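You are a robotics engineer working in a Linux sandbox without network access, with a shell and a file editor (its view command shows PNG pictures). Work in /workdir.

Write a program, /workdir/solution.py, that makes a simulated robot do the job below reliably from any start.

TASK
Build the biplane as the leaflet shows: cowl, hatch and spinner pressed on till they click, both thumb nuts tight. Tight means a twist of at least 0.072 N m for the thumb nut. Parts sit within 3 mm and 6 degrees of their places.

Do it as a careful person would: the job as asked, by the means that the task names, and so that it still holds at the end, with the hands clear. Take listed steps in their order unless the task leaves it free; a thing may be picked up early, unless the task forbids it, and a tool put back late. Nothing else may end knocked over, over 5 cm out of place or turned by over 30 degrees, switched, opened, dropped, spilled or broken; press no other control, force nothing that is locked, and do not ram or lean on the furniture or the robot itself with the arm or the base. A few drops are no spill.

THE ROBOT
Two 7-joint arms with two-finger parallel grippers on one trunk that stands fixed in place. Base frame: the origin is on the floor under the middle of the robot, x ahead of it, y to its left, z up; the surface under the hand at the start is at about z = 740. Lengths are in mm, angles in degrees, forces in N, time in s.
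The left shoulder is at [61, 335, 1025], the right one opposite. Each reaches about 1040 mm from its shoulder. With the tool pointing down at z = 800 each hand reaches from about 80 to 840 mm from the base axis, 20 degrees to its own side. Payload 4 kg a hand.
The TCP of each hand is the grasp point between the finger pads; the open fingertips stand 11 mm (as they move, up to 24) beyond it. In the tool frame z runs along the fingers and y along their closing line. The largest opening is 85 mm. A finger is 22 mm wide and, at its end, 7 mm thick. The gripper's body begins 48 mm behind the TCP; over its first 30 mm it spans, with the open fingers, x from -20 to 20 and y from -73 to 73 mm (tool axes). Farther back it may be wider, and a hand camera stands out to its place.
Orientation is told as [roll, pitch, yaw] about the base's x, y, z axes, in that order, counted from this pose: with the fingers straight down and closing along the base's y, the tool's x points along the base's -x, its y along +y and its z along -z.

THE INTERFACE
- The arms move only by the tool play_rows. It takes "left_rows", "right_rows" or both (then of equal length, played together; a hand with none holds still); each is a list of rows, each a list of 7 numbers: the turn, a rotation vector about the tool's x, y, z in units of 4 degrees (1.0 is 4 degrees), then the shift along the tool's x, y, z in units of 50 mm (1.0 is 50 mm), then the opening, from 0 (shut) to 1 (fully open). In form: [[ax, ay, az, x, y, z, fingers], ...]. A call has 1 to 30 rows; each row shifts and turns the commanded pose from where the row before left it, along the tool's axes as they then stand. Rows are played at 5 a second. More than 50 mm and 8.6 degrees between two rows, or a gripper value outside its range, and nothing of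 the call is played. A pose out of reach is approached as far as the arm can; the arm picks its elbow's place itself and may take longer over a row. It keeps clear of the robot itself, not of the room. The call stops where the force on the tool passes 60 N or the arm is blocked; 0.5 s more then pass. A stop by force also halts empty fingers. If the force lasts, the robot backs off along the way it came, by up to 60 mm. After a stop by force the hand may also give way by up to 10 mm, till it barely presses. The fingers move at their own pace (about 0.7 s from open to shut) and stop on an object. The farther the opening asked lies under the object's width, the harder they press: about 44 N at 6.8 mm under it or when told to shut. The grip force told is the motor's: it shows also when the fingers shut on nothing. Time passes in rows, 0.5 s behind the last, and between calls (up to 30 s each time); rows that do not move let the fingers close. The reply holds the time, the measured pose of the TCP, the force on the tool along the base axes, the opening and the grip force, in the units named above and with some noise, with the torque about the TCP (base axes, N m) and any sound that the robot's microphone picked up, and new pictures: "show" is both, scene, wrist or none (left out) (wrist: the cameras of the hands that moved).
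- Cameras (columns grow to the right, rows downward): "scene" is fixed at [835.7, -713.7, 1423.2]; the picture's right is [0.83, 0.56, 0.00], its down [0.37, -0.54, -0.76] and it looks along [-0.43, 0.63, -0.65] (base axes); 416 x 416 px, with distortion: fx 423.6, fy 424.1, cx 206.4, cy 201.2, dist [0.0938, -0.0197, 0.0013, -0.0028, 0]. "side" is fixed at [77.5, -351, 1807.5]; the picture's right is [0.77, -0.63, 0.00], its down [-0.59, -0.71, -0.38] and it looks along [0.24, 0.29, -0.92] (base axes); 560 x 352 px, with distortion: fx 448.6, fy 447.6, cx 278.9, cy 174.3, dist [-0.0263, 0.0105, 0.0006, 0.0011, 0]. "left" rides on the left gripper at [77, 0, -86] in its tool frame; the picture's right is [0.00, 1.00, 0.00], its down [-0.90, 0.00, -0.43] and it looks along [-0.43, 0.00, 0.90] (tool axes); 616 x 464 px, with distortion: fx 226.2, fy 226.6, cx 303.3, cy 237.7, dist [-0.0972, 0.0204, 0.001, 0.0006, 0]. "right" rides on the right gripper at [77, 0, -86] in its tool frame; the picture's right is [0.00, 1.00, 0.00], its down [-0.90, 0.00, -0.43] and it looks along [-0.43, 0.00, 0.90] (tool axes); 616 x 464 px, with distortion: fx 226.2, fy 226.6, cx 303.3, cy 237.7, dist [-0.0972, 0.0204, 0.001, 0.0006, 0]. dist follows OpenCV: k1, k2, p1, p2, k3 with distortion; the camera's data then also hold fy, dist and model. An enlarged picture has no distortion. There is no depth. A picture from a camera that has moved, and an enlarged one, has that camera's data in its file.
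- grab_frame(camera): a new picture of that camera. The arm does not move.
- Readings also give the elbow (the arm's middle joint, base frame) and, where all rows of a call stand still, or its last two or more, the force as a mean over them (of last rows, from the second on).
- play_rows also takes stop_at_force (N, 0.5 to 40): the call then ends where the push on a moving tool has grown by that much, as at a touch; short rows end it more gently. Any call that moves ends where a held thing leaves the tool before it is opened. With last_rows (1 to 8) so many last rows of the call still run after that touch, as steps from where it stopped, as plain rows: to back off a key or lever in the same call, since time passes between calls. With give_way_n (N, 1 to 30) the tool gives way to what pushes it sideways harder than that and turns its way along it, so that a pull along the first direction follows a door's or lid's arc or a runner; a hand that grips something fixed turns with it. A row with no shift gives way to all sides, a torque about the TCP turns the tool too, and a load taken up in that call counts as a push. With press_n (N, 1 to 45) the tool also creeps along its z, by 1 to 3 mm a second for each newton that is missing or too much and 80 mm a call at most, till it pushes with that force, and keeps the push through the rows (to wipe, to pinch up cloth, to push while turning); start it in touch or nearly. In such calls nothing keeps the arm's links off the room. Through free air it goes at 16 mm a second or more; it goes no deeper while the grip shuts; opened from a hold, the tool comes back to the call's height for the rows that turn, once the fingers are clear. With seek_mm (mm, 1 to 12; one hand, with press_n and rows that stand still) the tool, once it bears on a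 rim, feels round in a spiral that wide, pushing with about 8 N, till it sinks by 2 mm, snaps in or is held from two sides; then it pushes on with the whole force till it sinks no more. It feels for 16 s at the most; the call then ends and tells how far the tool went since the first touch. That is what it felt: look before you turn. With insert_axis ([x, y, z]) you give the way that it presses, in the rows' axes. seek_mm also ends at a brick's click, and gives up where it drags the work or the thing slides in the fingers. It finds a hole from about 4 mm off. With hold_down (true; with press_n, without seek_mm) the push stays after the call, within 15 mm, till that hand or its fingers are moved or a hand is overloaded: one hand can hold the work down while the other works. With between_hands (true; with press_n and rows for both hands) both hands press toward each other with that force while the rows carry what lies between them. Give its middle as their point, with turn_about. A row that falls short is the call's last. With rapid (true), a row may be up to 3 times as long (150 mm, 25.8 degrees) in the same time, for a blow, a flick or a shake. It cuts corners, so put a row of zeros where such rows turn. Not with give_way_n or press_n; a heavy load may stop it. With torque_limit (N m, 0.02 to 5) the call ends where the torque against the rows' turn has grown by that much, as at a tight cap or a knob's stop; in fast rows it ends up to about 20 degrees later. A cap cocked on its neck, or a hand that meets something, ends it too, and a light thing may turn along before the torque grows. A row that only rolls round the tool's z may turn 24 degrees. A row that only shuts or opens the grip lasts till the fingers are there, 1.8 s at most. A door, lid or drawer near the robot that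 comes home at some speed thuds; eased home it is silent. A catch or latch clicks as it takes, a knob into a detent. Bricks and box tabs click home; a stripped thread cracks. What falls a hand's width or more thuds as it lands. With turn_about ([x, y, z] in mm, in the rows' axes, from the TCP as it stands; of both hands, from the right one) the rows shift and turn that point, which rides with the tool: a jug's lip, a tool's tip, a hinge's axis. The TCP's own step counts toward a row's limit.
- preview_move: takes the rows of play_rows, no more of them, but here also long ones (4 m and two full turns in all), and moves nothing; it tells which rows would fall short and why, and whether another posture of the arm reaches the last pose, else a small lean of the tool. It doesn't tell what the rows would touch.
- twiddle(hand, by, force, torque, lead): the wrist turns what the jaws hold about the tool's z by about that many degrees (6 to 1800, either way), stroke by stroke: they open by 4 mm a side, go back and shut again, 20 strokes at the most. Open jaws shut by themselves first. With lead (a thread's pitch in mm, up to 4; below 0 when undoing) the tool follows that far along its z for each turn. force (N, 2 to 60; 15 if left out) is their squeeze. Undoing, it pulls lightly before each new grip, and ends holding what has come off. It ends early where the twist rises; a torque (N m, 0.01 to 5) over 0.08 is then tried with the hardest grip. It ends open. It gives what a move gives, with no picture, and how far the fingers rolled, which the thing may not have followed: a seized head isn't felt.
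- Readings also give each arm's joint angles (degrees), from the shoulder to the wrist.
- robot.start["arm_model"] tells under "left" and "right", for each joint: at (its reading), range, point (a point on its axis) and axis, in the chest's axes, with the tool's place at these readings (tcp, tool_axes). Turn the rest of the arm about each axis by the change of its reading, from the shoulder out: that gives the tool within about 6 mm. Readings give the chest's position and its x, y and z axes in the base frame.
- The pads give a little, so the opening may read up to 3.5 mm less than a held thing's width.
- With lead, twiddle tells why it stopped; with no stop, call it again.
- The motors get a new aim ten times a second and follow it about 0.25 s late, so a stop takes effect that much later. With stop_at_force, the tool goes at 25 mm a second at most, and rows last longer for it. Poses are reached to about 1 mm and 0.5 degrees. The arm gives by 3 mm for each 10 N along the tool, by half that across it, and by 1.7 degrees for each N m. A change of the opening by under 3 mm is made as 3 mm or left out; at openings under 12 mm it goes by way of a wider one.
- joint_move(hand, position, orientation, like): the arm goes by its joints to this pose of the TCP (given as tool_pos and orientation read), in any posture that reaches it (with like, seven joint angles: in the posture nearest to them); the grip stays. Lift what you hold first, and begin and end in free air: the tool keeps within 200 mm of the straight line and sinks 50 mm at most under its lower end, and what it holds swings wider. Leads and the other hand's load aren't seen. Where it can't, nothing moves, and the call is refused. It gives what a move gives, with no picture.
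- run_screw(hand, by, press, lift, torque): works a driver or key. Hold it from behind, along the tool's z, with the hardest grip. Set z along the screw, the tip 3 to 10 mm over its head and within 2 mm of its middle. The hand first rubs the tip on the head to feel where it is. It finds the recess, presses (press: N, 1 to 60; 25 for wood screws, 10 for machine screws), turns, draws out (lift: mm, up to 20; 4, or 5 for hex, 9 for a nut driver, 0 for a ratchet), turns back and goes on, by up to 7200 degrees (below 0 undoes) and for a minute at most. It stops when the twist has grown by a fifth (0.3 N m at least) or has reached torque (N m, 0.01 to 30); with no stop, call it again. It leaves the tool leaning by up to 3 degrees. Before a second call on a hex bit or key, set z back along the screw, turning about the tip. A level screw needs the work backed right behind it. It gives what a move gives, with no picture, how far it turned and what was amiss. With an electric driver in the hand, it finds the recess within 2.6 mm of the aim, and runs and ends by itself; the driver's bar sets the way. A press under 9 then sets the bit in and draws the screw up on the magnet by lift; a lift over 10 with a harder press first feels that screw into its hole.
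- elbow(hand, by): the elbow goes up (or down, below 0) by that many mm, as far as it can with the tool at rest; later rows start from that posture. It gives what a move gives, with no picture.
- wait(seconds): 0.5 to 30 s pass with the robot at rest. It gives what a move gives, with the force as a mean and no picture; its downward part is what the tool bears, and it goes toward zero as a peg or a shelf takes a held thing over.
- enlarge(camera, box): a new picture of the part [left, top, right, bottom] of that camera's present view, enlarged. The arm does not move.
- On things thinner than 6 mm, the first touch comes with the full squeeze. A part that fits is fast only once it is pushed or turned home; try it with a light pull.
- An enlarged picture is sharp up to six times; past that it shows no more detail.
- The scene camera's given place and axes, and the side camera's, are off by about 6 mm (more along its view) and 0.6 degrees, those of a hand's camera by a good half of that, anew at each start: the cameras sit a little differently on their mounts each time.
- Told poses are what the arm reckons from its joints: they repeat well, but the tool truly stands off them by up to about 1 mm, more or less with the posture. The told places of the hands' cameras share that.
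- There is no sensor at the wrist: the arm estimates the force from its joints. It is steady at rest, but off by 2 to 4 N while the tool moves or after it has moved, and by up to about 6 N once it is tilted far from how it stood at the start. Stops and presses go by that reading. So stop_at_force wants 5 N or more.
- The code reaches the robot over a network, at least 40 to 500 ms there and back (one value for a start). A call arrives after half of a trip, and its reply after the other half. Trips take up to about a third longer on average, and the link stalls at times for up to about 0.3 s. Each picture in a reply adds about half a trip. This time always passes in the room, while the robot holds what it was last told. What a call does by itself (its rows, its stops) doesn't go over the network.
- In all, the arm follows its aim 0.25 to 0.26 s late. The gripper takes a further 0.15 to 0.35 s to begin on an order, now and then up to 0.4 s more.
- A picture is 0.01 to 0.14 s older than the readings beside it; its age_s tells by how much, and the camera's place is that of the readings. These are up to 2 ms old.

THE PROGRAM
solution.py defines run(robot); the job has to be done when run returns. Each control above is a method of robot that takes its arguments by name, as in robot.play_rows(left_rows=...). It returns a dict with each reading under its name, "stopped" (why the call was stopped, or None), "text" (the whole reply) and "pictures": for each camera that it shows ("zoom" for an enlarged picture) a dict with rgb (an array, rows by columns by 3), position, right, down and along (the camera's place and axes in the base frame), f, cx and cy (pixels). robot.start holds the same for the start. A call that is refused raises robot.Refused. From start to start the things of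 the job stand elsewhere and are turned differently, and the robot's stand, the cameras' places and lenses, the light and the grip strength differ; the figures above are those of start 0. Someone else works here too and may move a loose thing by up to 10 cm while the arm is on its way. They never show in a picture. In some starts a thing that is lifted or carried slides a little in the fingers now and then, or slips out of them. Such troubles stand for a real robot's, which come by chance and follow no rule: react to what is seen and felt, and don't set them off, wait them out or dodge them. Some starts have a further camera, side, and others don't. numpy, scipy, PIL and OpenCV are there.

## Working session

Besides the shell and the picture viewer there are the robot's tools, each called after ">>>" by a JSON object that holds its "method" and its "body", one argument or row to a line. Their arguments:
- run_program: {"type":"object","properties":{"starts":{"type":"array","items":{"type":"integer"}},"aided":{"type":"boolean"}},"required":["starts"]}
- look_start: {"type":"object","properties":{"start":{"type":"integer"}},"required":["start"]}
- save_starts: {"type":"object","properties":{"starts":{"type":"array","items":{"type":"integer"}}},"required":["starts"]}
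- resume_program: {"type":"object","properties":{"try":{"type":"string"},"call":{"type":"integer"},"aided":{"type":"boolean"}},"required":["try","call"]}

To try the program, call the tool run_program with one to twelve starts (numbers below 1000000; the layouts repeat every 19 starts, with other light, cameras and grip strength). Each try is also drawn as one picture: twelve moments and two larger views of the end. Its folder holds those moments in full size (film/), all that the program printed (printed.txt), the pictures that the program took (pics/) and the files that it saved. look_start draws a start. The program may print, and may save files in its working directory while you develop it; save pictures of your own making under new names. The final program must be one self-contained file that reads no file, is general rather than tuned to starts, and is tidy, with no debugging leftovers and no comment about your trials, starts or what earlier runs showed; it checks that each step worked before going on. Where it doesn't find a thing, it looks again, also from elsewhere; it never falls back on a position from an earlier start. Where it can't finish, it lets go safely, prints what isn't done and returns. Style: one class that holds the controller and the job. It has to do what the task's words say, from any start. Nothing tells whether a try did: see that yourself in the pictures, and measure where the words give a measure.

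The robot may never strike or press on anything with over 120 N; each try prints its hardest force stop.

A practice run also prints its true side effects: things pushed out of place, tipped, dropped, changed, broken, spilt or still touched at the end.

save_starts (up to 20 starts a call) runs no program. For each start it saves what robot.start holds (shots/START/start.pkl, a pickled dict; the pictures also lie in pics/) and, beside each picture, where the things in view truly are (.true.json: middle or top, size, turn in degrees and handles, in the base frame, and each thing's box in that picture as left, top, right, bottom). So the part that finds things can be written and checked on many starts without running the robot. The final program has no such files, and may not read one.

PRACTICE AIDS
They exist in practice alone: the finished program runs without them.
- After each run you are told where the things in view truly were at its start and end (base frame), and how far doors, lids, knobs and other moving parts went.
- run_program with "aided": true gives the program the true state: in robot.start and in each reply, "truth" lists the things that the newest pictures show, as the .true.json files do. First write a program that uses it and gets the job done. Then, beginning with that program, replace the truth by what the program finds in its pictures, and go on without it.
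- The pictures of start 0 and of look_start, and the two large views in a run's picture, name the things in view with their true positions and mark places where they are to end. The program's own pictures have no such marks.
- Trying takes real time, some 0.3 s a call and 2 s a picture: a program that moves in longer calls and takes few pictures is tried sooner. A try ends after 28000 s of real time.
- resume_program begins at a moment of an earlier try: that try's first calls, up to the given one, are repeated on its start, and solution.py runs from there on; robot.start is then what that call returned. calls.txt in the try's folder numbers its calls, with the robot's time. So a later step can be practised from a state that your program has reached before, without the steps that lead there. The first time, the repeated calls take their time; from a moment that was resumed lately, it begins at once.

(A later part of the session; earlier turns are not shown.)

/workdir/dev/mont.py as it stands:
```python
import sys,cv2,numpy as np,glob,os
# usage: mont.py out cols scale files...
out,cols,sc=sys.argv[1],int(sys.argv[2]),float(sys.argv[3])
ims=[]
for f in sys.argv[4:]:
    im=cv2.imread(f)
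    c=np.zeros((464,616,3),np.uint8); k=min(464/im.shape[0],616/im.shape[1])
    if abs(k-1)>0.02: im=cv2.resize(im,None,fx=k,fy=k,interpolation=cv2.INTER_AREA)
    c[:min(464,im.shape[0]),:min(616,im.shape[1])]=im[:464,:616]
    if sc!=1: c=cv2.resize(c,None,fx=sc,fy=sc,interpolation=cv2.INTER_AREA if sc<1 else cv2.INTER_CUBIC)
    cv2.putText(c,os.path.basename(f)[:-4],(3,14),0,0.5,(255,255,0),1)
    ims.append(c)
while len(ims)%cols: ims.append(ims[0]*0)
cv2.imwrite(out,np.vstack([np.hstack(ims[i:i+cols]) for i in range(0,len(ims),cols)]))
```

```bash
cd /workdir; cat src/f_job.py; cat dev/debug.py dev/all.py dev/r3.py dev/show.sh dev/ed.py dev/off.py dev/res.sh
```

```text
    # ------------------------------------------------------------------------------------ the job

    def find_plane(self):
        """Looks where the plane stands after a mishap."""
        views = list(islice(self.look_round(apply(self.plane, (50, 0, 70)), 240), 2))
        best = Fit(self.plane)
        for yaw in (0, -10, 10, -20, 20) if views else ():
            self.move_plane(best.pose @ frame(yaw=yaw) if best.score < GOOD_FIT else best.pose)
            fit = Fit(self.plane)
            for spread in ((6, 6, 2, 2, 1, 4), (2, 2, 1, 1.5, 1, 1.5)):
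                fit = self.fit(views, "fuselage", fit.pose, spread)
            if fit.score > max(GOOD_FIT, best.score):
                best = fit
            if best.score > 0.75:
                break
        self.move_plane(best.pose)

    def put_plane_back(self):
        """Lifts the plane by its fuselage and stands it in its chocks again."""
        for hand, yaw in product(self.nearer_hands(self.plane[:3, 3]), (180, 0)):
            grip = frame(64, 0, 44, yaw) @ DOWN @ frame(z=-fingertip(38))
            self.park(self.other(hand))
            self.opening[hand] = 60
            if self.travel(hand, self.plane @ grip @ frame(z=-45), [self.plane @ grip, self.board @ grip]):
                self.require(self.move(hand, self.plane @ grip, 4, stop_at_force=8), "the fingers met the plane")
                self.set_fingers(hand, 0)
                self.move(hand, raised(self.aim[hand], 16), 2)
                self.move(hand, raised(self.board @ grip, 14), 2)
                self.push(hand, raised(self.board @ grip, -1))
                self.move_plane(self.tool(hand) @ inv(grip))
                self.set_fingers(hand, 60)
                self.withdraw(hand)
                return

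    def recover(self):
        self.clear_hands()
        self.find_plane()
        for _ in range(2):
            if not self.in_chocks(self.plane):
                self.put_plane_back()
                self.find_plane()

    def seat_error(self, hand, name, watched):
        """How far a part that has been let go is from its seat, as a pose; None if it is not seen there."""
        self.rest(hand)
        views, seat = self.sight(hand, name, self.poses[name], watched)
        seat = min((seat @ turn for turn in PARTS[name].alike), key=lambda pose: norm(pose - self.poses[name]))
        for spread in ((1.5, 1.5, 1.5, 2, 2, 2), (4, 4, 4, 6, 6, 6)):
            fit = self.fit(views, name, seat, spread, frame(*apply(seat, middle_of(name))))
            if fit.score >= GOOD_FIT:
                self.poses[name] = fit.pose
                return inv(seat) @ fit.pose
        return None

    def seat_error_from_side(self, name, hands):
        for hand in hands:
            self.park(self.other(hand))
            if self.watch(hand, name, self.poses[name]):
                error = self.seat_error(hand, name, False)
                if error is not None:
                    return error
        del self.poses[name]
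        raise RuntimeError(f"the {name} is not to be seen on the plane")

    def check_seat(self, hand, name, watched):
        """Makes sure that a part sits in its place; for the upper wing, with both struts in their slots."""
        error = self.seat_error(hand, name, watched)
        if error is None:
            error = self.seat_error_from_side(name, HANDS)
        for tries in range(4, -1, -1) if name == "upper wing" else ():
            gap, hand = max((apply(error, (0, 108 * side, 0))[2], each) for each, side in HANDS.items())
            if gap < 2.8:
                break
            self.require(tries and gap < 9, "a strut is not in its slot in the upper wing")
            self.raise_wing(hand)
            error = self.seat_error_from_side(name, (hand, self.other(hand)))
        off = norm(apply(error, middle_of(name)) - middle_of(name))
        self.require(off < 3 and turn_between(name, error, np.eye(4)) < 5, f"the {name} does not sit in its place")

    def shift(self, name):
        """Lays a part down in a better place or posture; False if no hand can get at it."""
        choice = self.choose(name, self.plans_to_mat(name, self.poses[name]))
        if choice:
            hand, plan, legs = choice
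            self.pick(hand, name, plan, legs)
            self.lay_down(hand, plan.target)
        return choice is not None

    def attempt(self, name):
        """One go at a part: it is put on the plane or, if it lies badly for that, laid down better.  Before
        a wing, the nuts are taken from where the wings would cover them."""
        for nut in filter(is_nut, self.poses) if "wing" in name else ():
            above = self.poses[nut][:3, 3] + (0, 0, 116)
            if clearance([above], self.finished_plane(), 65) < 65 and self.shift(nut):
                return
        choice = self.choose(name, self.plans_to_seat(name, self.poses[name]))
        if choice is None:
            if not self.shift(name):
                del self.poses[name]
                raise RuntimeError(f"no hand can get at the {name}")
            return
        hand, plan, legs = choice
        self.pick(hand, name, plan, legs)
        watched = self.insert(hand, plan)
        if is_nut(name):
            self.screw_down(hand)
        else:
            self.release(hand)
        self.withdraw(hand)
        self.check_seat(hand, name, watched and not is_nut(name))
        self.mounted.append(name)

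    def clear_hands(self):
        """Lays down what a hand still holds, and takes both hands away from the work."""
        for hand in sorted(HANDS, key=lambda each: each in self.held):
            if hand in self.held:
                name, pose, _ = self.held[hand]
                lying = self.tool(hand) @ pose
                targets = [place @ turn for places in self.resting_places(name, lying[:3, 3], 30)
                           for place in places for turn in PARTS[name].alike]
                targets.sort(key=lambda target: norm((target - lying)[:3, :3]))
                fitting = (each for each in targets if self.room(name, each @ inv(pose), self.width(hand), 0))
                self.lay_down(hand, next(fitting, targets[0]))
            elif self.tool(hand)[2, 3] < self.safe_height(hand):
                self.set_fingers(hand, max(self.opening[hand], self.width(hand) + 6))
                self.withdraw(hand)
            self.park(hand)

    def mount(self, name):
        troubled = False
        for _ in range(10):
            try:
                if troubled:
                    self.recover()
                troubled = False
                if not (self.search(name) or self.search(name)):
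                    print(f"The {name} is not to be found.")
                    return False
                self.attempt(name)
            except (RuntimeError, self.robot.Refused) as trouble:
                print(f"{name}: {trouble}")
                troubled = True
            if name in self.mounted:
                return True
        return False

    def finish(self):
        for _ in range(3):
            try:
                return self.clear_hands()
            except (RuntimeError, self.robot.Refused) as trouble:
                print(f"clearing the hands: {trouble}")

    def build(self):
        if self.find_board() and all(self.calibrate(hand) for hand in HANDS):
            for name in PARTS:
                if not self.mount(name):
                    break
            self.finish()
        else:
            print("The board is not to be made out.")
        left = [name for name in PARTS if name not in self.mounted]
        print("Not done: " + ", ".join(left) if left else "The biplane is built.")


def run(robot):
    BiplaneBuilder(robot).build()


import pickle, time, os, traceback
def light(things): return [(next((k for k in PARTS if PARTS[k].shape is s),None) or round(2*s.bodies[0][:,1].min()),p) for s,p in things]
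class Dbg(BiplaneBuilder):
    ntrouble=0; maxtrouble=10; nfit=0; save=True; quiet=False; tr=None
    def log(self,*a):
        with open('log.txt','a') as f: print(f"[{self.reading['time']:.0f}s c{self.robot.n}]",*[np.round(x,2).tolist() if isinstance(x,np.ndarray) else round(float(x),2) if isinstance(x,float) else x for x in a],file=f)
    def rel(self,pose):
        return to_step(inv(self.board)@pose).round(1)
    def play(self,hand,rows,goal,**o):
        if not o and not self.nopath and self.board is not None and len(rows)>2 and any(abs(v)>1e-6 for v in rows[0][:6]): self.check_path(hand,rows)
        ok=super().play(hand,rows,goal,**o)
        if not ok and not o: self.log('!! NOT ARRIVED',hand,to_step(inv(goal)@self.tool(hand)),self.reading['stopped'])
        return ok
    def check_path(self,hand,rows):
        t=self.aim[hand]; o=self.other(hand); worst=(9,); pts=hand_points(round(max(self.opening[hand],self.width(hand))))
        busy=[(hand_shape(round(self.width(o)),None),self.tool(o))]
        for i,r in enumerate(rows):
            t=t@from_step(np.r_[np.array(r[3:6])*50,np.array(r[:3])*4])
            if t[2,3]<self.board[2,3]+230: worst=min(worst,(clearance(apply(t,pts),self.scene(),3),i,'hand'))
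            worst=min(worst,(clearance(apply(t,pts[::5]),busy,15)-10,i,'other hand'))
            if hand in self.held and 2<i<len(rows)-3 and t[2,3]<self.board[2,3]+230: worst=min(worst,(clearance(apply(t@self.held[hand][1],surface_points(PARTS[self.held[hand][0]].shape)),self.scene(),3),i,'load'))
        if worst[0]<0.0: self.log('!! PATH',hand,*worst,'of',len(rows))
    def fit(self,views,what,guess,spread,pivot=None):
        r=super().fit(views,what,guess,spread,pivot); pv=guess if pivot is None else pivot
        if self.quiet: return r
        Dbg.nfit+=1
        self.log(f'fit{Dbg.nfit}',what,f'{r.score:.2f} doubt {r.doubt:.2f}','d',to_step(inv(pv)@r.pose@inv(guess)@pv).round(1))
        if self.save: self.draw(views,what,r.pose,f'f{Dbg.nfit:03d}_{what.replace(" ","")}',dict(guess=guess,spread=spread,pivot=pivot))
        return r
    def overlay(self,v,what,pose):
        im=np.ascontiguousarray((255*(np.clip(v.rgb,0,255)/255)**.8).astype(np.uint8)[:,:,::-1])
        if pose is None: return im
        P,D=self.edge_points(v,shape_of(what),pose,self.in_the_way(v,what),7)
        if len(P):
            off,h=self.nearest_edges(self.edge_profiles(v,P,D,pose,pose,2)[0])
            for (a,b),o,m in zip(self.project(v,apply(pose,P)),off,h): cv2.circle(im,(int(a*16),int(b*16)),16,(255,255,0) if abs(o)<1.2 and m>7 else (255,0,255),-1,cv2.LINE_AA,4)
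        return im
    def draw(self,views,what,pose,name,extra={}):
        for k,v in enumerate(views): cv2.imwrite(f'{name}_{k}.jpg',self.overlay(v,what,pose))
        pickle.dump(dict(views=[tuple(v._replace(rgb=cv2.imencode('.jpg',np.clip(v.rgb+.5,0,255).astype(np.uint8),[cv2.IMWRITE_JPEG_QUALITY,98,cv2.IMWRITE_JPEG_SAMPLING_FACTOR,cv2.IMWRITE_JPEG_SAMPLING_FACTOR_444])[1],hands=light(v.hands))) for v in views],what=what,pose=pose,state=self.state(),**extra),open(name+'.pkl','wb'))
    KEEP='aim opening told_mount mount_error board plane poses held mounted clicked'.split()
    def state(self):
        d={k:getattr(self,k) for k in self.KEEP if hasattr(self,k)}; d['held']={h:tuple(l) for h,l in self.held.items()}; return d
    def checkpoint(self,tag):
        pickle.dump(dict(self.state(),arm_model=self.robot.start['arm_model']),open(f'state_{self.robot.n}.pkl','wb')); self.log('CHECKPOINT',tag,'call',self.robot.n,f'real {time.time()-self.t0:.0f} cpu {time.process_time():.0f}')
    t0=time.time()
    def calibrate(self,hand):
        r=super().calibrate(hand); self.log('mount',hand,r,to_step(self.mount_error[hand]),'board',to_step(self.board)); return r
    def candidates(self,view,name):
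        r=super().candidates(view,name)
        if not self.quiet:
            Dbg.nfit+=1; self.log(f'cand{Dbg.nfit}',name,[apply(inv(self.board),s)[:2].round().tolist() for s in r])
            if view is not getattr(self,'lastview',None): self.draw([view],name,None,f'f{Dbg.nfit:03d}_search')
            self.lastview=view
        return r
    def recognise(self,views,name,spot):
        q=self.quiet; self.quiet=True; t=time.process_time()
        try: r=super().recognise(views,name,spot)
        finally: self.quiet=q
        if not q:
            Dbg.nfit+=1; self.log(f'rec{Dbg.nfit}',name,f'{r.score:.2f}',None if r.pose is None else self.rel(r.pose),f'{time.process_time()-t:.1f}s')
            self.draw(views,name,r.pose,f'f{Dbg.nfit:03d}_R{name.replace(" ","")}',dict(spot=spot))
        return r
    def choose(self,name,plans):
        t=time.process_time(); r=super().choose(name,plans)
        if r: self.log('PLAN',name,r[0],'grip',to_step(r[1].grip.tool@frame(z=fingertip(r[1].grip.width))@inv(DOWN)).round(),'gap',r[1].gap,'from',self.rel(r[1].pose),'to',self.rel(r[1].target),f'{time.process_time()-t:.1f}s')
        else: self.log('NO PLAN',name,f'{time.process_time()-t:.1f}s')
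        return r
    def push(self,hand,goal):
        f0=self.force(hand); r=super().push(hand,goal); self.log('push','free' if r else 'stopped','left',(goal[:3,3]-self.tool(hand)[:3,3]).round(1),'dF',(self.force(hand)-f0).round(),'w',self.width(hand)); return r
    def wiggle(self,hand,way,r):
        t=self.tool(hand); f=self.force(hand); self.nopath=True; super().wiggle(hand,way,r); self.nopath=False; self.log('wiggle',r,(self.tool(hand)-t)[:3,3].round(1),(self.force(hand)-f).round())
    nopath=False
    def watch(self,hand,*a):
        r=super().watch(hand,*a); self.log('watch',r,self.rel(self.aim[hand])[:3].round(),self.reading[hand+'_orientation']); return r
    def press(self,hand,goal,way,limit):
        self.trace=[]; self.tr=(hand,goal,way,self.force(hand)); super().press(hand,goal,way,limit); self.log('press',self.clicked,' '.join(self.trace)); self.tr=None
    def move(self,*a,**k):
        r=super().move(*a,**k)
        if self.tr: h,g,w,f=self.tr; self.trace.append(f"{(self.tool(h)-g)[:3,3]@w:.1f}/{(f-self.force(h))@w:.0f}")
        return r
    def set_fingers(self,hand,w):
        super().set_fingers(hand,w); self.log('fingers',hand,float(w),'->',self.width(hand),self.reading[hand+'_gripper_force'])
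    def feed(self,hand,goal):
        self.log('feed clearance',clearance(apply(goal,hand_points(round(self.held[hand].width))),self.scene(),9)); return super().feed(hand,goal)
    def find_plane(self):
        super().find_plane(); self.log('PLANE',self.rel(self.plane),self.in_chocks(self.plane))
    def release(self,hand,*a):
        n,p,_=self.held[hand]; self.log('RELEASE',n,'rel seat',to_step(inv(self.plane@PARTS[n].seat)@self.tool(hand)@p).round(1)); return super().release(hand,*a)
    def attempt(self,name):
        try: return super().attempt(name)
        except Exception as e:
            self.log('!! TROUBLE',name,repr(e)[:300]); self.tr=None
            if not isinstance(e,RuntimeError): self.log(traceback.format_exc())
            self.ntrouble+=1
            if self.ntrouble>self.maxtrouble: raise KeyError('too many troubles')
            raise
    def mount(self,name):
        self.checkpoint('before '+name); self.log('==== MOUNT',name); r=super().mount(name)
        if name in self.poses: self.log('==== DONE',name,r,'rel seat',to_step(inv(self.plane@PARTS[name].seat)@self.poses[name]).round(1))
        return r
class Counter:
    def __init__(s,r,n=0): s._r=r; s.n=n; s.start=dict(r.start); s.Refused=r.Refused; s.lasttext=''
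    def __getattr__(s,k):
        f=getattr(s._r,k)
        def g(**a):
            s.n+=1; r=f(**a); s.lasttext=r['text']
            extra={a_:str(b)[:110].split('; the commanded')[0] for a_,b in r.items() if k!='enlarge' and not any(a_.startswith(p) for p in('stopped in','stops so','left_','right_','chest','time','text','pictures','truth','left joints','right joints','left hand would','right hand would')) and b}
            if 'as much as was asked' in extra.get('stopped',''): del extra['stopped']
            if extra and k!='preview_move':
                with open('log.txt','a') as fh: print(f'   c{s.n} {k}',extra,*([r[a['hand']+x] for x in('_tool_pos','_orientation')] if k=='twiddle' else []),file=fh)
            return r
        return g
def make(robot,state=None):
    if not state:
        pickle.dump(robot.start['pictures'],open('wide.pkl','wb')); return Dbg(Counter(robot))
    st=pickle.load(open(state,'rb')); c=Counter(robot,int(state.split('_')[-1][:-4])); c.start['arm_model']=st.pop('arm_model')
    c.start['pictures']=pickle.load(open(os.path.dirname(state)+'/wide.pkl','rb')); pickle.dump(c.start['pictures'],open('wide.pkl','wb'))
    b=Dbg(c); st['held']={h:Load(*l) for h,l in st['held'].items()}; b.__dict__.update(st); return b
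def run(robot):
    b=make(robot)
    try: b.build()
    finally: b.checkpoint('end')
def run(robot):
    b=make(robot,'/workdir/runs/029_start101/state_1090.pkl')
    b.board=b.board.copy(); b.board[:3,3]=482,34.5,b.board[2,3]; b.board=frame(*b.board[:3,3])
    for n,p in PARTS.items():
        if n not in b.mounted and p.stand is not None and n!='left wing': b.poses[n]=b.board@p.stand
    b.recover()
    for n in list(PARTS)[9:]:
        if not b.mount(n): break
    b.finish()
#!/bin/bash
# usage: dev/show.sh [run] [grep pattern]  log of a run (default newest), compacted
cd /workdir; r=${1:-$(ls -d runs/* | tail -1)}; [ -d "$r" ] || r=$(ls -d runs/$1*|head -1); echo $r; sed 's/-0\.0\b/0/g; s/\b0\.0\b/0/g; s/\([0-9]\)\.0\b/\1/g; s/, /,/g' $r/log.txt | grep -E "${2:-.}"
def sub(f,a,b):
    s=open(f).read(); assert s.count(a)==1,(f,a,s.count(a)); open(f,'w').write(s.replace(a,b))
def between(f,a,b,new):
    s=open(f).read(); i=s.index(a); j=s.index(b,i) if b else len(s); open(f,'w').write(s[:i]+new+s[j:])
A,B,C,D,E,F=['/workdir/src/'+n for n in ('a_geom.py','b_motion.py','c_vision.py','d_search.py','e_handle.py','f_job.py')]
"""offline helpers: load a saved fit"""
import sys,pickle,glob,os
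sys.path.insert(0,'/workdir')
src=''.join(open(f).read() for f in sorted(glob.glob('/workdir/src/*.py')))+open('/workdir/dev/debug.py').read()
exec(compile(src,'sol','exec'))
class R: n=0
def load(f,state=None):
    d=pickle.load(open(f,'rb')); b=Dbg.__new__(Dbg); b.__dict__.update(state or d['state']); b.robot=R; b.reading={'time':0}; b.quiet=True
    b.held={h:Load(*l) for h,l in b.held.items()}
    d['views']=[View(*v)._replace(rgb=cv2.imdecode(v[1],1).astype(np.float32),hands=[(PARTS[s].shape if s in PARTS else hand_shape(s),p) for s,p in v[6]]) for v in d['views']]
    return b,d
def ortho(b,v,pose,x0,x1,y0,y1,res=0.1,grid=5):
    xs,ys=np.arange(x0,x1,res),np.arange(y0,y1,res)
    g=np.stack([*np.meshgrid(xs,ys),np.zeros((len(ys),len(xs)))],-1)
    px=b.project(v,apply(pose,g)).astype(np.float32)
    im=cv2.remap(v.rgb,px,None,cv2.INTER_CUBIC); im=np.ascontiguousarray((255*(np.clip(im,0,255)/255)**.75).astype(np.uint8)[:,:,::-1])
    if grid:
      for x in np.arange(np.ceil(x0/grid)*grid,x1,grid):
        cv2.putText(im,f'{x:g}',(int((x-x0)/res)-8,10),0,.35,(255,255,0),1)
        for y in np.arange(np.ceil(y0/grid)*grid,y1,grid): cv2.circle(im,(int(round((x-x0)/res)),int(round((y-y0)/res))),1,(255,255,0),-1)
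      for y in np.arange(np.ceil(y0/grid)*grid,y1,grid): cv2.putText(im,f'{y:g}',(0,int((y-y0)/res)+4),0,.35,(255,255,0),1)
    return im
#!/bin/bash
# usage: dev/res.sh RUN CALL part...   builds a solution that resumes there
cd /workdir; r=$1; c=$2; shift; shift; l=""; for p in "$@"; do l="$l'$p',"; done
cat > dev/r3.py <<EOT
def run(robot):
    b=make(robot,'/workdir/runs/$r/state_$c.pkl')
    for n in [$l]:
        if not b.mount(n): break
EOT
./mk.sh dev/r3.py
```

```bash
cd /workdir; ls runs/031_start128 | grep -v '^f[0-9]' | head -30; dev/show.sh 031_start128 | awk '/MOUNT hatch/{p=1} p' | head -90 | cut -c1-220
```

```text
calls.txt
film
film.png
log.txt
pics
printed.txt
solution.py
state_142.pkl
state_176.pkl
state_213.pkl
state_48.pkl
state_590.pkl
wide.pkl
[353s c176] ==== MOUNT hatch
[365s c181] PLAN hatch right grip [0,0,2,0,0,0] gap 16 from [-100.7,-210.1,0.5,0,0,21.2] to [63.5,-0.5,60,0,0,0.1] 0.5s
[371s c184] fit37 hatch 0.91 doubt 0.11 d [-0.2,0.5,-0.2,0,0,0]
[378s c187] fingers right 0 -> 37.9 39.7
[388s c192] watch True [63,164,203] [-0.2,-21.9,-89.5]
[389s c195] fit38 fuselage 0.99 doubt 0.07 d [-0.4,0.7,-0.5,-0.1,0.1,0]
[389s c195] fit39 fuselage 0.90 doubt 0.26 d [0.7,-0.8,-0.1,0,-0.2,0.1]
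[389s c195] fit40 hatch 0.88 doubt 0.08 d [0.1,-0.4,-1.2,-0.5,0.2,0.2]
[393s c196] feed clearance 0.42
[406s c203] push stopped left [-0.3,0.1,-6.2] dF [-2,-1,1] w 37.9
   c207 play_rows {'heard': 'snap'}
[411s c207] press True -2/2 -1.9/5 -1.7/8 -0.7/11
[412s c208] RELEASE hatch rel seat [0.2,-0.5,0.4,-0.2,0.2,-0.2]
[414s c209] fingers right 47.9 -> 48 0.1
[418s c213] fit41 fuselage 1.00 doubt 0.07 d [0,0.2,-0.7,0,0,0.1]
[418s c213] fit42 fuselage 0.90 doubt 0.20 d [1.1,-1.1,-0.2,0,-0.2,0.2]
[418s c213] fit43 hatch 0.81 doubt 0.09 d [0.2,0,0.5,0.2,-0.6,0]
[418s c213] ==== DONE hatch True rel seat [0.4,0.1,-0.2,0.1,-0.5,0]
[418s c213] CHECKPOINT before cowl call 213 real 251 cpu 41
[418s c213] ==== MOUNT cowl
[430s c217] PLAN cowl left grip [12,0,7,47,0,174] gap 16 from [-103.5,57.6,0.4,0,0,89.9] to [-40.1,0.1,60,0,0,-179.9] 5.8s
[435s c220] fit44 cowl 0.89 doubt 0.43 d [0.3,-0.1,0.1,0,0,-0.1]
[442s c223] fingers left 0 -> 37.9 39.6
[459s c230] watch True [-40,-135,236] [-0.2,-7.9,90]
[461s c233] fit45 fuselage 0.82 doubt 0.25 d [1.4,-0.4,-0.4,0,-0.1,0.3]
[461s c233] fit46 fuselage 0.95 doubt 0.24 d [0.5,0.2,0.1,0.1,0,0]
[461s c233] fit47 cowl 0.95 doubt 0.10 d [-1,-0.1,0.1,0.3,0,-0.9]
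[464s c234] feed clearance -0.21
[476s c241] push stopped left [-0.5,-0.6,-7.7] dF [0,0,0] w 37.9
[489s c252] press False -3.6/4 -3.6/8 -3.4/12 -2.5/15 -1.8/18 -1/20 -0.7/23 -0.1/27 0.3/29 2.5/30 5.3/26
[489s c252] !! PATH left -0.21 2 hand of 3
[491s c253] !! PATH left -0.21 0 hand of 10
[497s c258] fit48 fuselage 0.28 doubt 0.45 d [-1.5,0.3,-0.3,0,0,0.2]
[497s c258] fit49 fuselage 0.37 doubt 0.47 d [-1.1,-2.5,-0.5,-0.1,0.1,-0.6]
[497s c258] fit50 fuselage 0.28 doubt 0.51 d [-10.2,-7.7,-0.3,0,0.1,0.7]
[497s c258] fit51 fuselage 0.39 doubt 0.49 d [-1.4,-3,0,0,0,-0.7]
[497s c258] !! TROUBLE cowl RuntimeError('the fuselage is not to be seen in its place')
   c262 play_rows {'heard': 'snap'}
[511s c265] push stopped left [2.6,2.3,-46.5] dF [6,-8,-35] w 37.9
[511s c265] RELEASE cowl rel seat [-64.4,-141.7,-16.9,-2.2,1.1,179.9]
[514s c266] fingers left 47.9 -> 48.5 0
[543s c279] rec52 cowl 0.44 [-91,-178.4,20.2,-116.4,119.8,-6.4] 13.8s
[581s c290] fit53 fuselage 0.21 doubt 0.83 d [5,-3.1,1.6,1,0.2,0]
[581s c290] fit54 fuselage 0.24 doubt 0.41 d [0.1,-0.1,-0.2,1.9,-0.1,-0.2]
[581s c290] fit55 fuselage 0.16 doubt 0.62 d [2.9,5.8,0.2,-0.6,-0.8,0.3]
[581s c290] fit56 fuselage 0.21 doubt 0.52 d [0.5,1.1,-0.3,-0.6,0.1,0.9]
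[581s c290] fit57 fuselage 0.14 doubt 0.69 d [7.5,-4.7,0.5,0,-0.2,-1.6]
[581s c290] fit58 fuselage 0.15 doubt 0.62 d [0.8,-0.3,0.8,1,-0.3,-1]
[581s c290] fit59 fuselage 0.12 doubt 0.68 d [2.3,-1.8,-0.3,-0.3,-0.5,1]
[581s c290] fit60 fuselage 0.11 doubt 0.65 d [0.5,0.2,0,0,-0.1,-0.2]
[581s c290] fit61 fuselage 0.11 doubt 0.67 d [-2.3,3.8,-0.5,0.6,0,-1.2]
[581s c290] fit62 fuselage 0.12 doubt 0.56 d [-0.5,0.1,-0.1,-0.2,-0.2,0.6]
[581s c290] PLANE [0.4,0,0,0,0,0.4] True
[596s c296] cand63 cowl [[67,-99],[114,-101],[-4,-158],[11,-119]]
[619s c314] cand64 cowl [[4,-190],[33,-278],[11,-268]]
[646s c332] cand65 cowl [[100,-91],[66,-143],[-47,-156]]
[666s c344] rec66 cowl 0.21 [64.6,-133,18,98.2,-45.5,97.8] 12.7s
[692s c352] rec67 cowl 0.40 [-42.7,-113.9,18.3,0.3,179.7,0.2] 10.6s
[715s c358] cand68 cowl [[127,-223],[-1,-201],[-178,-25],[-18,-278],[20,-292],[0,-294]]
[747s c377] cand69 cowl [[6,-148],[111,-210],[-4,-210],[49,-210]]
[759s c385] rec70 cowl 0.41 [63.8,-143.4,18.2,70.5,-70.1,68.6] 8.6s
[796s c400] cand71 cowl [[-94,-112],[9,-153],[90,-219],[1,-139],[-61,-131]]
[820s c414] cand72 cowl [[-107,-169],[0,-46]]
[838s c423] rec73 cowl 0.42 [-78.6,-176.8,17.5,126.7,-127.8,-0.2] 9.9s
[868s c434] cand74 cowl [[233,-69]]
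[883s c444] cand75 cowl [[109,-101],[58,-98],[11,-119]]
[906s c462] cand76 cowl [[3,-190],[10,-269],[-125,-154]]
[937s c481] rec77 cowl 0.39 [-113,-170.4,30.1,39.8,53.7,-5.3] 11.1s
[955s c485] cand78 cowl [[63,-144]]
[975s c494] rec79 cowl 0.19 [45.3,-126,24.7,85.5,-100.6,62.6] 11.1s
[998s c500] cand80 cowl [[3,-281],[126,-225],[-3,-200]]
[1031s c519] cand81 cowl [[2,-211],[6,-148],[53,-210],[122,-210]]
[1063s c538] cand82 cowl [[-24,-136],[33,-144],[-94,-113],[9,-153],[90,-219]]
[1092s c553] rec83 cowl 0.34 [77.2,-144.4,18,69.5,-69.1,69.6] 10.6s
[1122s c562] cand84 cowl [[-116,-159],[0,-48]]
[1140s c571] rec85 cowl 0.33 [-108.6,-177.7,28.3,1.2,78.8,0.4] 11.4s
[1171s c582] cand86 cowl [[234,-67]]
[1185s c590] CHECKPOINT end call 590 real 689 cpu 177
```

View /workdir/runs/031_start128/film.png

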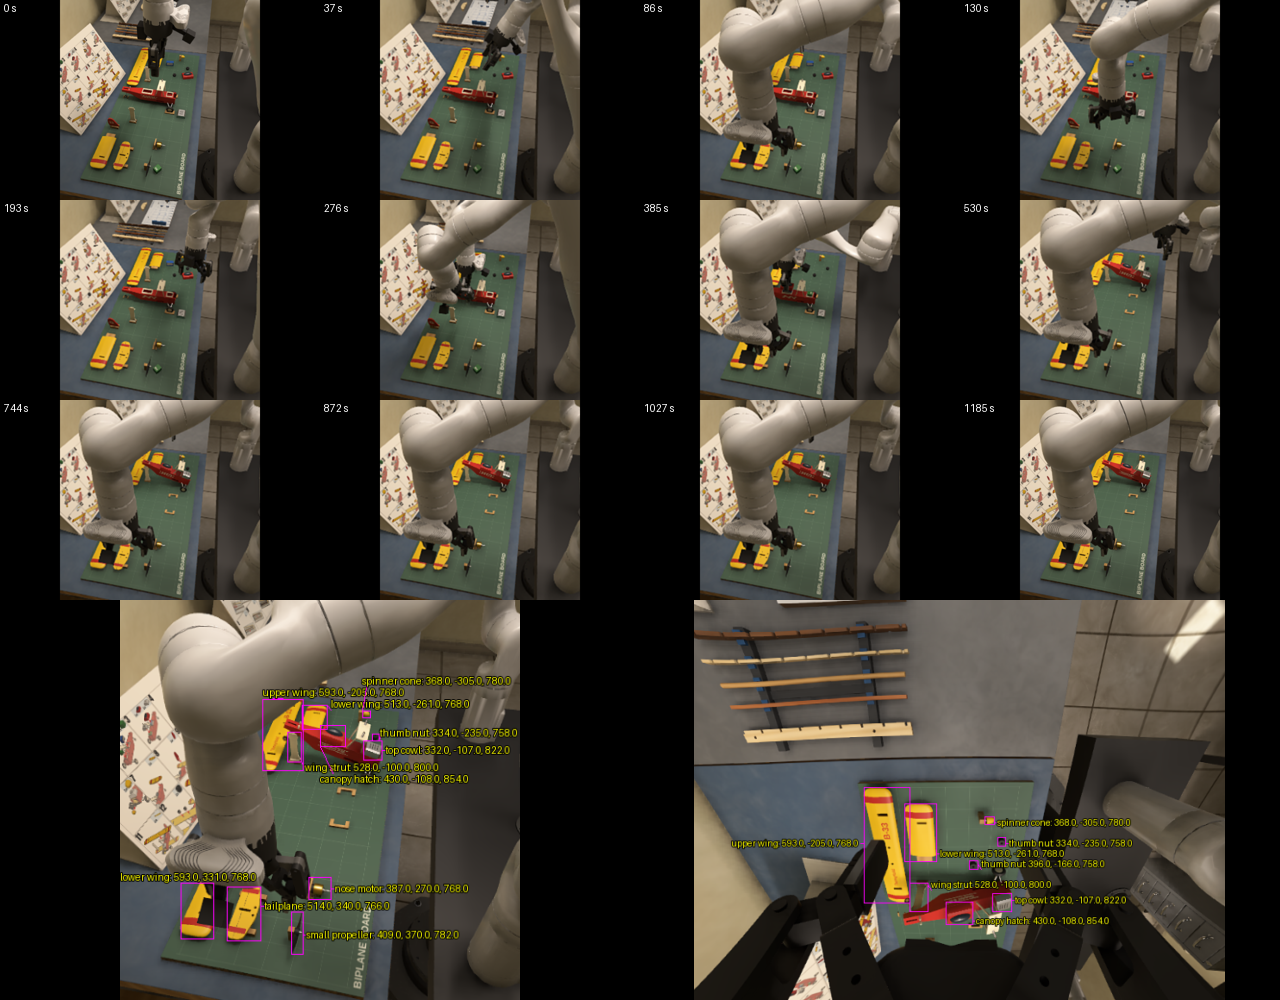

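```bash
cd /workdir; sed -n 234,266p runs/031_start128/calls.txt | cut -c1-200; python3 dev/mont.py /tmp/m.jpg 2 1 runs/031_start128/f047_cowl_0.jpg runs/031_start128/f047_cowl_1.jpg runs/031_start128/f048_fuselage_0.jpg runs/031_start128/f049_fuselage_0.jpg
```

```text
234 463.8 s play_rows
235 465.3 s wait
236 466.6 s play_rows
237 468.1 s wait
238 469.5 s play_rows
239 470.9 s wait
240 475.1 s play_rows
241 476.5 s wait
242 477.6 s play_rows
243 478.8 s play_rows
244 479.9 s play_rows
245 481.0 s play_rows
246 482.1 s play_rows
247 483.2 s play_rows
248 484.4 s play_rows
249 485.5 s play_rows
250 486.7 s play_rows
251 487.9 s play_rows
252 489.0 s play_rows
253 490.8 s play_rows
254 493.9 s play_rows
255 495.3 s play_rows
256 496.8 s wait
257 497.2 s enlarge
258 497.9 s enlarge
259 499.0 s preview_move
260 501.9 s play_rows
261 503.1 s preview_move
262 506.4 s play_rows
263 507.8 s wait
264 509.7 s play_rows
265 511.2 s wait
266 513.5 s play_rows
```

View /tmp/m.jpg

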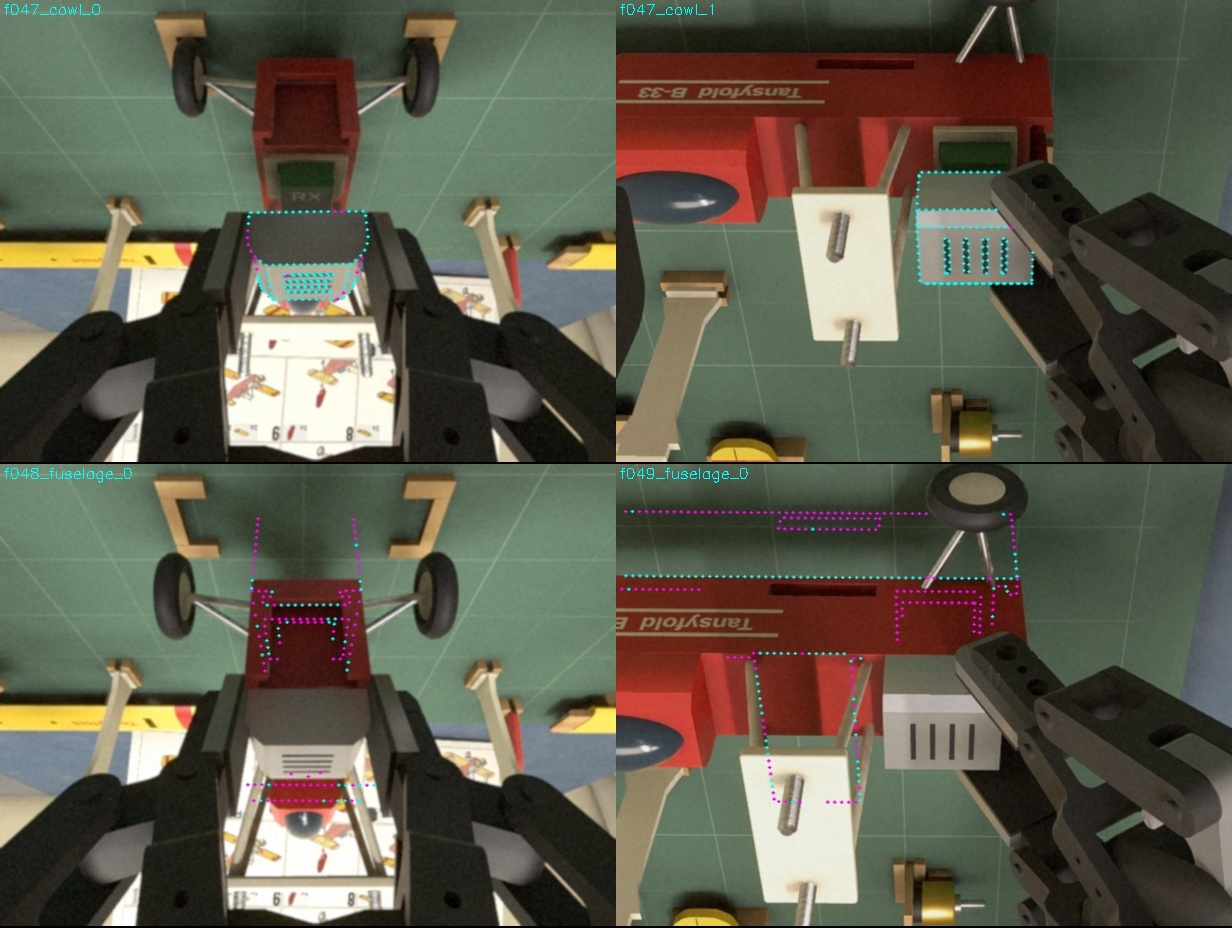

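```bash
cd /workdir; dev/show.sh 031_start118 | awk '/MOUNT propeller/{p=1} p' | head -95 | cut -c1-200
```

```text
[417s c287] ==== MOUNT propeller
[421s c291] PLAN propeller left grip [-4,0,-7,0,0,0] gap 16 from [-14.8,335,30,0,0,0] to [-87.1,1.3,44,0,0,0.4] 0.5s
[425s c294] fit59 propeller 0.88 doubt 0.17 d [-2.7,-0.1,0,0,0,0.5]
[430s c297] fingers left 0 -> 79.5 29.9
[441s c303] watch True [-185,-149,149] [-0.5,-21.9,65.5]
[442s c306] fit60 motor 0.97 doubt 0.41 d [0.2,0.4,0.4,0,0,0]
[442s c306] fit61 motor 0.00 doubt inf d [0,0,0,0,0,0]
[442s c306] fit62 propeller 0.92 doubt 0.16 d [-0.9,-0.1,0.3,0,0.8,0.1]
[443s c307] feed clearance 9
[453s c313] push free left [2,0,-0.4] dF [-3,-1,0] w 79.5
[454s c314] RELEASE propeller rel seat [1.9,0.1,0.9,-0.3,-1.2,0.1]
[455s c315] fingers left 89.5 -> 85.1 0
[458s c319] fit63 motor 0.97 doubt 0.29 d [0.4,-0.2,0.2,0,-0.1,0.1]
[458s c319] fit64 motor 0.90 doubt 0.77 d [0.7,-1.3,0,0,0,-0.1]
[458s c319] fit65 propeller 0.77 doubt 0.19 d [-0.3,-0.2,-0.6,-4,0.1,-0.2]
[458s c319] ==== DONE propeller True rel seat [-0.4,-0.1,0.1,-3.9,-0.9,0]
[458s c319] CHECKPOINT before spinner call 319 real 294 cpu 43
[458s c319] ==== MOUNT spinner
[467s c324] PLAN spinner right grip [-12,0,-6,0,0,0] gap 16 from [-52.2,-340,30,0,-3.5,0] to [-94.5,1.5,44,0,0,0.4] 0.6s
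[472s c327] fit66 spinner 1.00 doubt 0.26 d [1.9,-0.6,0,0,0,0.2]
[478s c330] fingers right 0 -> 15.8 29.6
[496s c338] watch True [-52,151,147] [0,-21.8,-115]
[497s c341] fit67 motor 0.96 doubt 0.50 d [-0.5,-0.2,0,0,0,0]
[497s c341] fit68 motor 0.93 doubt 0.89 d [0.3,-1.2,0.4,0,0,-0.1]
[497s c341] fit69 spinner 0.57 doubt 0.23 d [5.6,0.3,3.2,0,-0.1,0]
[497s c341] fit70 spinner 0.63 doubt 0.26 d [6.6,-0.3,5.7,0,2.2,0.1]
[497s c341] fit71 spinner 0.62 doubt 0.26 d [0,-0.1,0,0,0,0]
[497s c341] fit72 spinner 0.60 doubt 0.26 d [6.2,0.3,5.9,0,-0.1,-0.1]
[497s c341] fit73 spinner 0.61 doubt 0.29 d [0.4,0.1,-0.2,0,0.2,0]
[497s c341] fit74 spinner 0.92 doubt 0.26 d [5.6,-0.1,4.3,0,7.5,0]
[497s c341] fit75 spinner 0.94 doubt 0.25 d [-0.1,0,0,0,0.3,0]
[497s c341] fit76 spinner 0.54 doubt 0.38 d [6.2,-0.3,3.2,0,-4.1,0]
[497s c341] fit77 spinner 0.57 doubt 0.33 d [-0.2,0,0.2,0,-0.2,0]
[497s c341] fit78 spinner 0.54 doubt 0.43 d [3.8,0.2,5.4,0,-2,0]
[497s c341] fit79 spinner 0.68 doubt 0.31 d [0.8,-0.1,-0.9,0,0,0]
[499s c342] feed clearance -0.86
[507s c349] push stopped left [11.1,-0.3,-0.3] dF [-1,-1,-1] w 15.5
[512s c350] wiggle 1.6 [0.4,-0.6,-0.1] [0,-1,0]
[515s c352] push stopped left [10.5,-0.4,0] dF [1,0,0] w 15.5
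[519s c358] fit80 motor 0.96 doubt 0.51 d [1.8,-2.5,0.3,0,-0.1,0.1]
[519s c358] fit81 motor 0.92 doubt 0.93 d [1.8,-3.5,1.3,0,0,-0.2]
[519s c358] fit82 spinner 0.86 doubt 0.30 d [0,0,-0.1,0,1.2,0]
[521s c359] feed clearance -0.94
[529s c366] push stopped left [11.7,-0.7,0.6] dF [1,-1,-1] w 15.5
[534s c367] wiggle 1.6 [0.2,-0.3,0.3] [1,-1,-1]
[537s c369] push stopped left [11.1,-0.6,0.4] dF [-1,1,0] w 15.5
[542s c375] fit83 motor 0.95 doubt 0.51 d [0.2,-0.6,0.1,0,-0.1,0.2]
[542s c375] fit84 motor 0.89 doubt 0.90 d [0,-1.9,0.8,0,0,-0.1]
[542s c375] fit85 spinner 0.91 doubt 0.30 d [-0.1,0,0.1,0,0.6,0]
[544s c376] feed clearance -0.91
[552s c383] push stopped left [12.4,-0.6,0.1] dF [3,1,-2] w 15.5
[557s c384] wiggle 1.6 [0.5,-0.1,0.2] [0,-2,0]
[560s c386] push stopped left [11.1,-0.8,0.5] dF [-1,-1,1] w 15.5
[563s c389] !! TROUBLE spinner RuntimeError('the spinner does not go home')
[564s c390] fingers left 91.1 -> 85.1 0
[568s c417] CHECKPOINT end call 417 real 425 cpu 73
```

```bash
cd /workdir; cat runs/031_start118/printed.txt | uniq -c | head; sed -n 386,417p runs/031_start118/calls.txt | cut -c1-100 | awk '{print $1,$4}' | tr '\n' ' '; python3 dev/mont.py /tmp/m.jpg 2 1 runs/031_start118/f075_spinner_0.jpg runs/031_start118/f075_spinner_1.jpg runs/031_start118/f085_spinner_0.jpg runs/031_start118/f085_spinner_1.jpg
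```

```text
      1 spinner: the spinner does not go home
      9 spinner: the arm did not get to a free place
      3 clearing the hands: the arm did not get to a free place
      1 Not done: spinner, tailplane, fin, left wing, right wing, left strut, right strut, upper wing, left nut, right nut
386 wait 387 play_rows 388 play_rows 389 play_rows 390 play_rows 391 play_rows 392 preview_move 393 play_rows 394 preview_move 395 preview_move 396 preview_move 397 preview_move 398 preview_move 399 preview_move 400 preview_move 401 preview_move 402 preview_move 403 preview_move 404 preview_move 405 preview_move 406 preview_move 407 preview_move 408 preview_move 409 preview_move 410 preview_move 411 preview_move 412 preview_move 413 preview_move 414 preview_move 415 preview_move 416 preview_move 417 preview_move 
```

View /tmp/m.jpg

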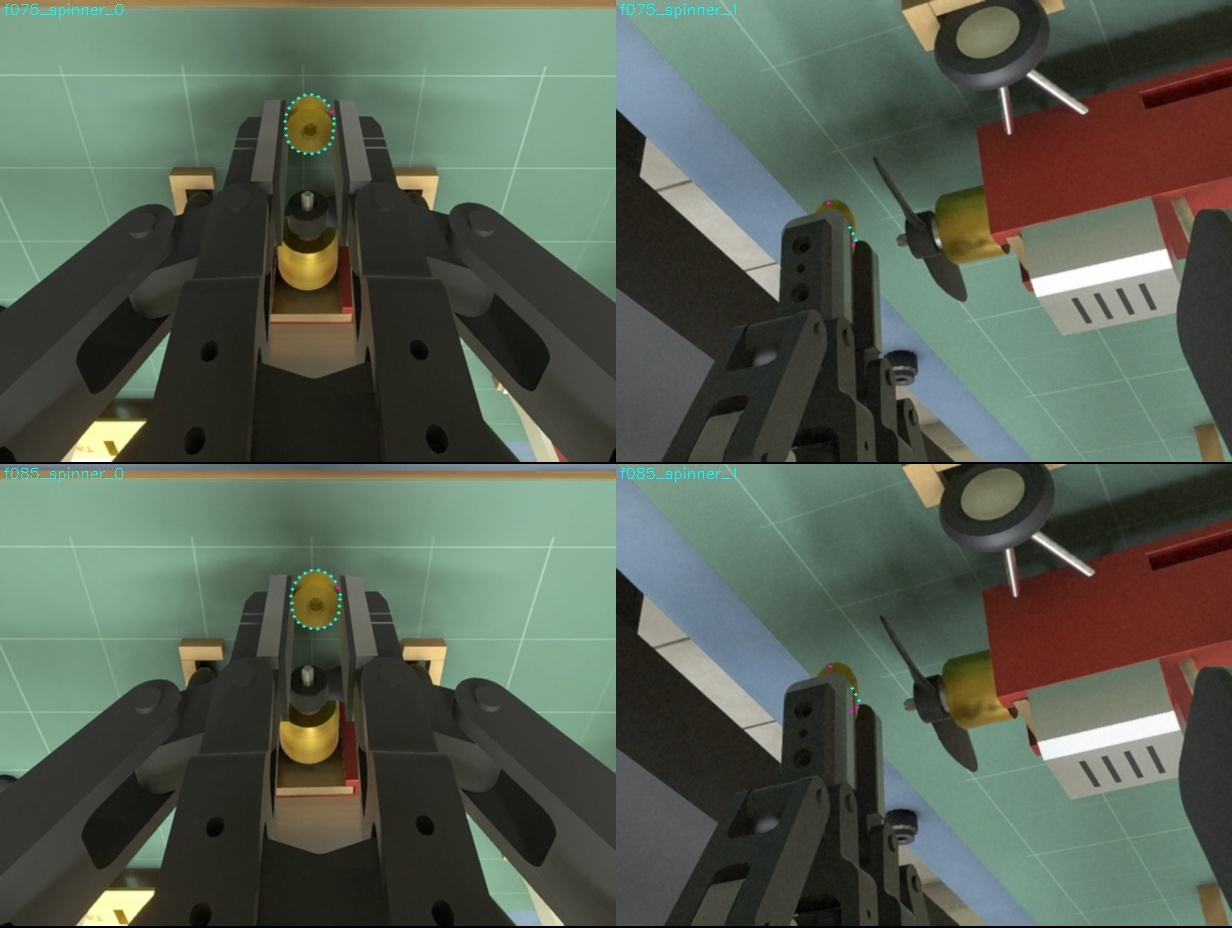

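```bash
cd /workdir; dev/show.sh 031_start101 | awk '/MOUNT spinner/{p=1} p' | grep -v 'fit[0-9]* fuselage' | head -90 | cut -c1-190
```

```text
[584s c340] ==== MOUNT spinner
[589s c344] PLAN spinner right grip [-12,0,-6,0,0,0] gap 16 from [-52.2,-340,30,0,-3.5,0] to [-95.1,-1,44,0,0,0] 0.5s
[594s c347] fit87 spinner 0.40 doubt 0.36 d [1.5,-0.6,0,0,0,0]
[594s c347] !! TROUBLE spinner RuntimeError('the spinner is not where it was')
[596s c348] fingers right 37.6 -> 37.6 0
[618s c360] PLANE [-0.1,-0.9,0,0,0,0] True
[635s c367] cand90 spinner [[-60,-339]]
[644s c375] rec91 spinner 0.82 [-53.3,-339.2,11.8,-79.1,-27.9,-17] 1.0s
[644s c377] PLAN spinner right grip [-22,0,-3,174,0,47] gap 16 from [-53.3,-339.2,11.8,-165.5,-10.5,-43.4] to [-95.4,-0.9,44,180,0,0] 3.2s
[656s c380] fit92 spinner 0.54 doubt 0.38 d [1.1,-0.1,0,0,0,-0.1]
[656s c380] !! TROUBLE spinner RuntimeError('the spinner is not where it was')
[658s c381] fingers right 37.9 -> 37.9 0
[685s c394] PLANE [0.2,-1,0,0,0,0] True
[701s c401] cand95 spinner [[-60,-339]]
[710s c409] rec96 spinner 0.87 [-53.3,-338.9,12,-79,-28.1,-16.9] 0.9s
[710s c411] PLAN spinner right grip [-22,0,-3,174,0,47] gap 16 from [-53.3,-338.9,12,-165.4,-10.9,-43.3] to [-95.1,-1.1,44,180,0,0] 2.7s
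[721s c414] fit97 spinner 0.58 doubt 0.32 d [0.1,-0.3,0,0,0,-0.6]
[727s c417] fingers right 0 -> 14.4 28.8
   c418 play_rows {'stopped': 'stopped in row 6 (right hand): the held thing left the tool','heard': 'thud'}
[730s c419] !! TROUBLE spinner RuntimeError('the spinner slipped out of the fingers')
[732s c420] fingers right 6 -> 6 0
[759s c433] PLANE [1,-1.2,0,0,0,0.1] True
[776s c440] cand100 spinner [[-73,-326]]
[785s c448] rec101 spinner 0.94 [-68.9,-319.1,8.6,6.1,4.8,62.2] 2.1s
[785s c450] PLAN spinner right grip [-22,0,-3,174,0,47] gap 6 from [-68.9,-319.1,8.6,136.2,82.7,15.5] to [-94.3,-1.4,44,180,0.2,0] 3.4s
[801s c454] fit102 spinner 0.98 doubt 0.17 d [-0.1,0.8,0,0,0,0]
[807s c457] fingers right 0 -> 13.9 28.7
   c460 play_rows {'stopped': 'stopped in row 10 (right hand): the held thing left the tool','heard': 'thud'}
[816s c461] !! TROUBLE spinner RuntimeError('the spinner slipped out of the fingers')
[834s c472] PLANE [0.6,-1.6,0,0,0,0.2] True
[846s c478] cand105 spinner [[-68,-73]]
[860s c487] rec106 spinner 0.95 [-75.5,-71.8,9.1,8.7,59.5,157] 1.8s
[860s c487] NO PLAN spinner 4.7s
[860s c487] NO PLAN spinner 16.3s
[860s c487] !! TROUBLE spinner RuntimeError('no hand can get at the spinner')
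[906s c498] PLANE [0.9,-1.4,0,0,0,0.1] True
[917s c504] cand109 spinner [[-68,-73]]
[932s c513] rec110 spinner 0.95 [-75.5,-71.9,9.1,-4,-54.2,158.4] 2.1s
[932s c513] NO PLAN spinner 4.6s
[932s c513] NO PLAN spinner 22.0s
[932s c513] !! TROUBLE spinner RuntimeError('no hand can get at the spinner')
[983s c524] PLANE [0.6,-1.3,0,0,0,0.2] True
[995s c530] cand113 spinner [[-68,-73]]
[1009s c539] rec114 spinner 0.95 [-75.3,-72.1,9,6.5,40.4,162.2] 2.1s
[1009s c539] NO PLAN spinner 4.3s
[1009s c539] NO PLAN spinner 21.8s
[1009s c539] !! TROUBLE spinner RuntimeError('no hand can get at the spinner')
[1060s c550] PLANE [0.8,-1.4,0,0,0,0.2] True
[1072s c556] cand117 spinner [[-68,-74]]
[1086s c565] rec118 spinner 0.95 [-75.3,-72.1,8.5,6.7,34.3,164.2] 2.1s
[1086s c565] NO PLAN spinner 4.7s
[1086s c565] NO PLAN spinner 16.7s
[1086s c565] !! TROUBLE spinner RuntimeError('no hand can get at the spinner')
[1133s c576] PLANE [1,-1.2,0,0,0,0.1] True
[1144s c582] cand121 spinner [[-68,-73]]
[1158s c591] rec122 spinner 0.95 [-75.6,-71.9,9,-4.5,-37.1,163.1] 2.3s
[1158s c591] NO PLAN spinner 4.6s
[1158s c591] NO PLAN spinner 21.5s
[1158s c591] !! TROUBLE spinner RuntimeError('no hand can get at the spinner')
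[1208s c602] PLANE [0.8,-1.4,0,0,0,0.1] True
[1219s c608] cand125 spinner [[-69,-73]]
[1234s c617] rec126 spinner 0.95 [-75.4,-71.8,8.1,-4.2,-30.8,164.4] 2.2s
[1234s c617] NO PLAN spinner 4.6s
[1234s c617] NO PLAN spinner 24.7s
[1234s c617] !! TROUBLE spinner RuntimeError('no hand can get at the spinner')
[1270s c619] CHECKPOINT end call 619 real 809 cpu 280
```

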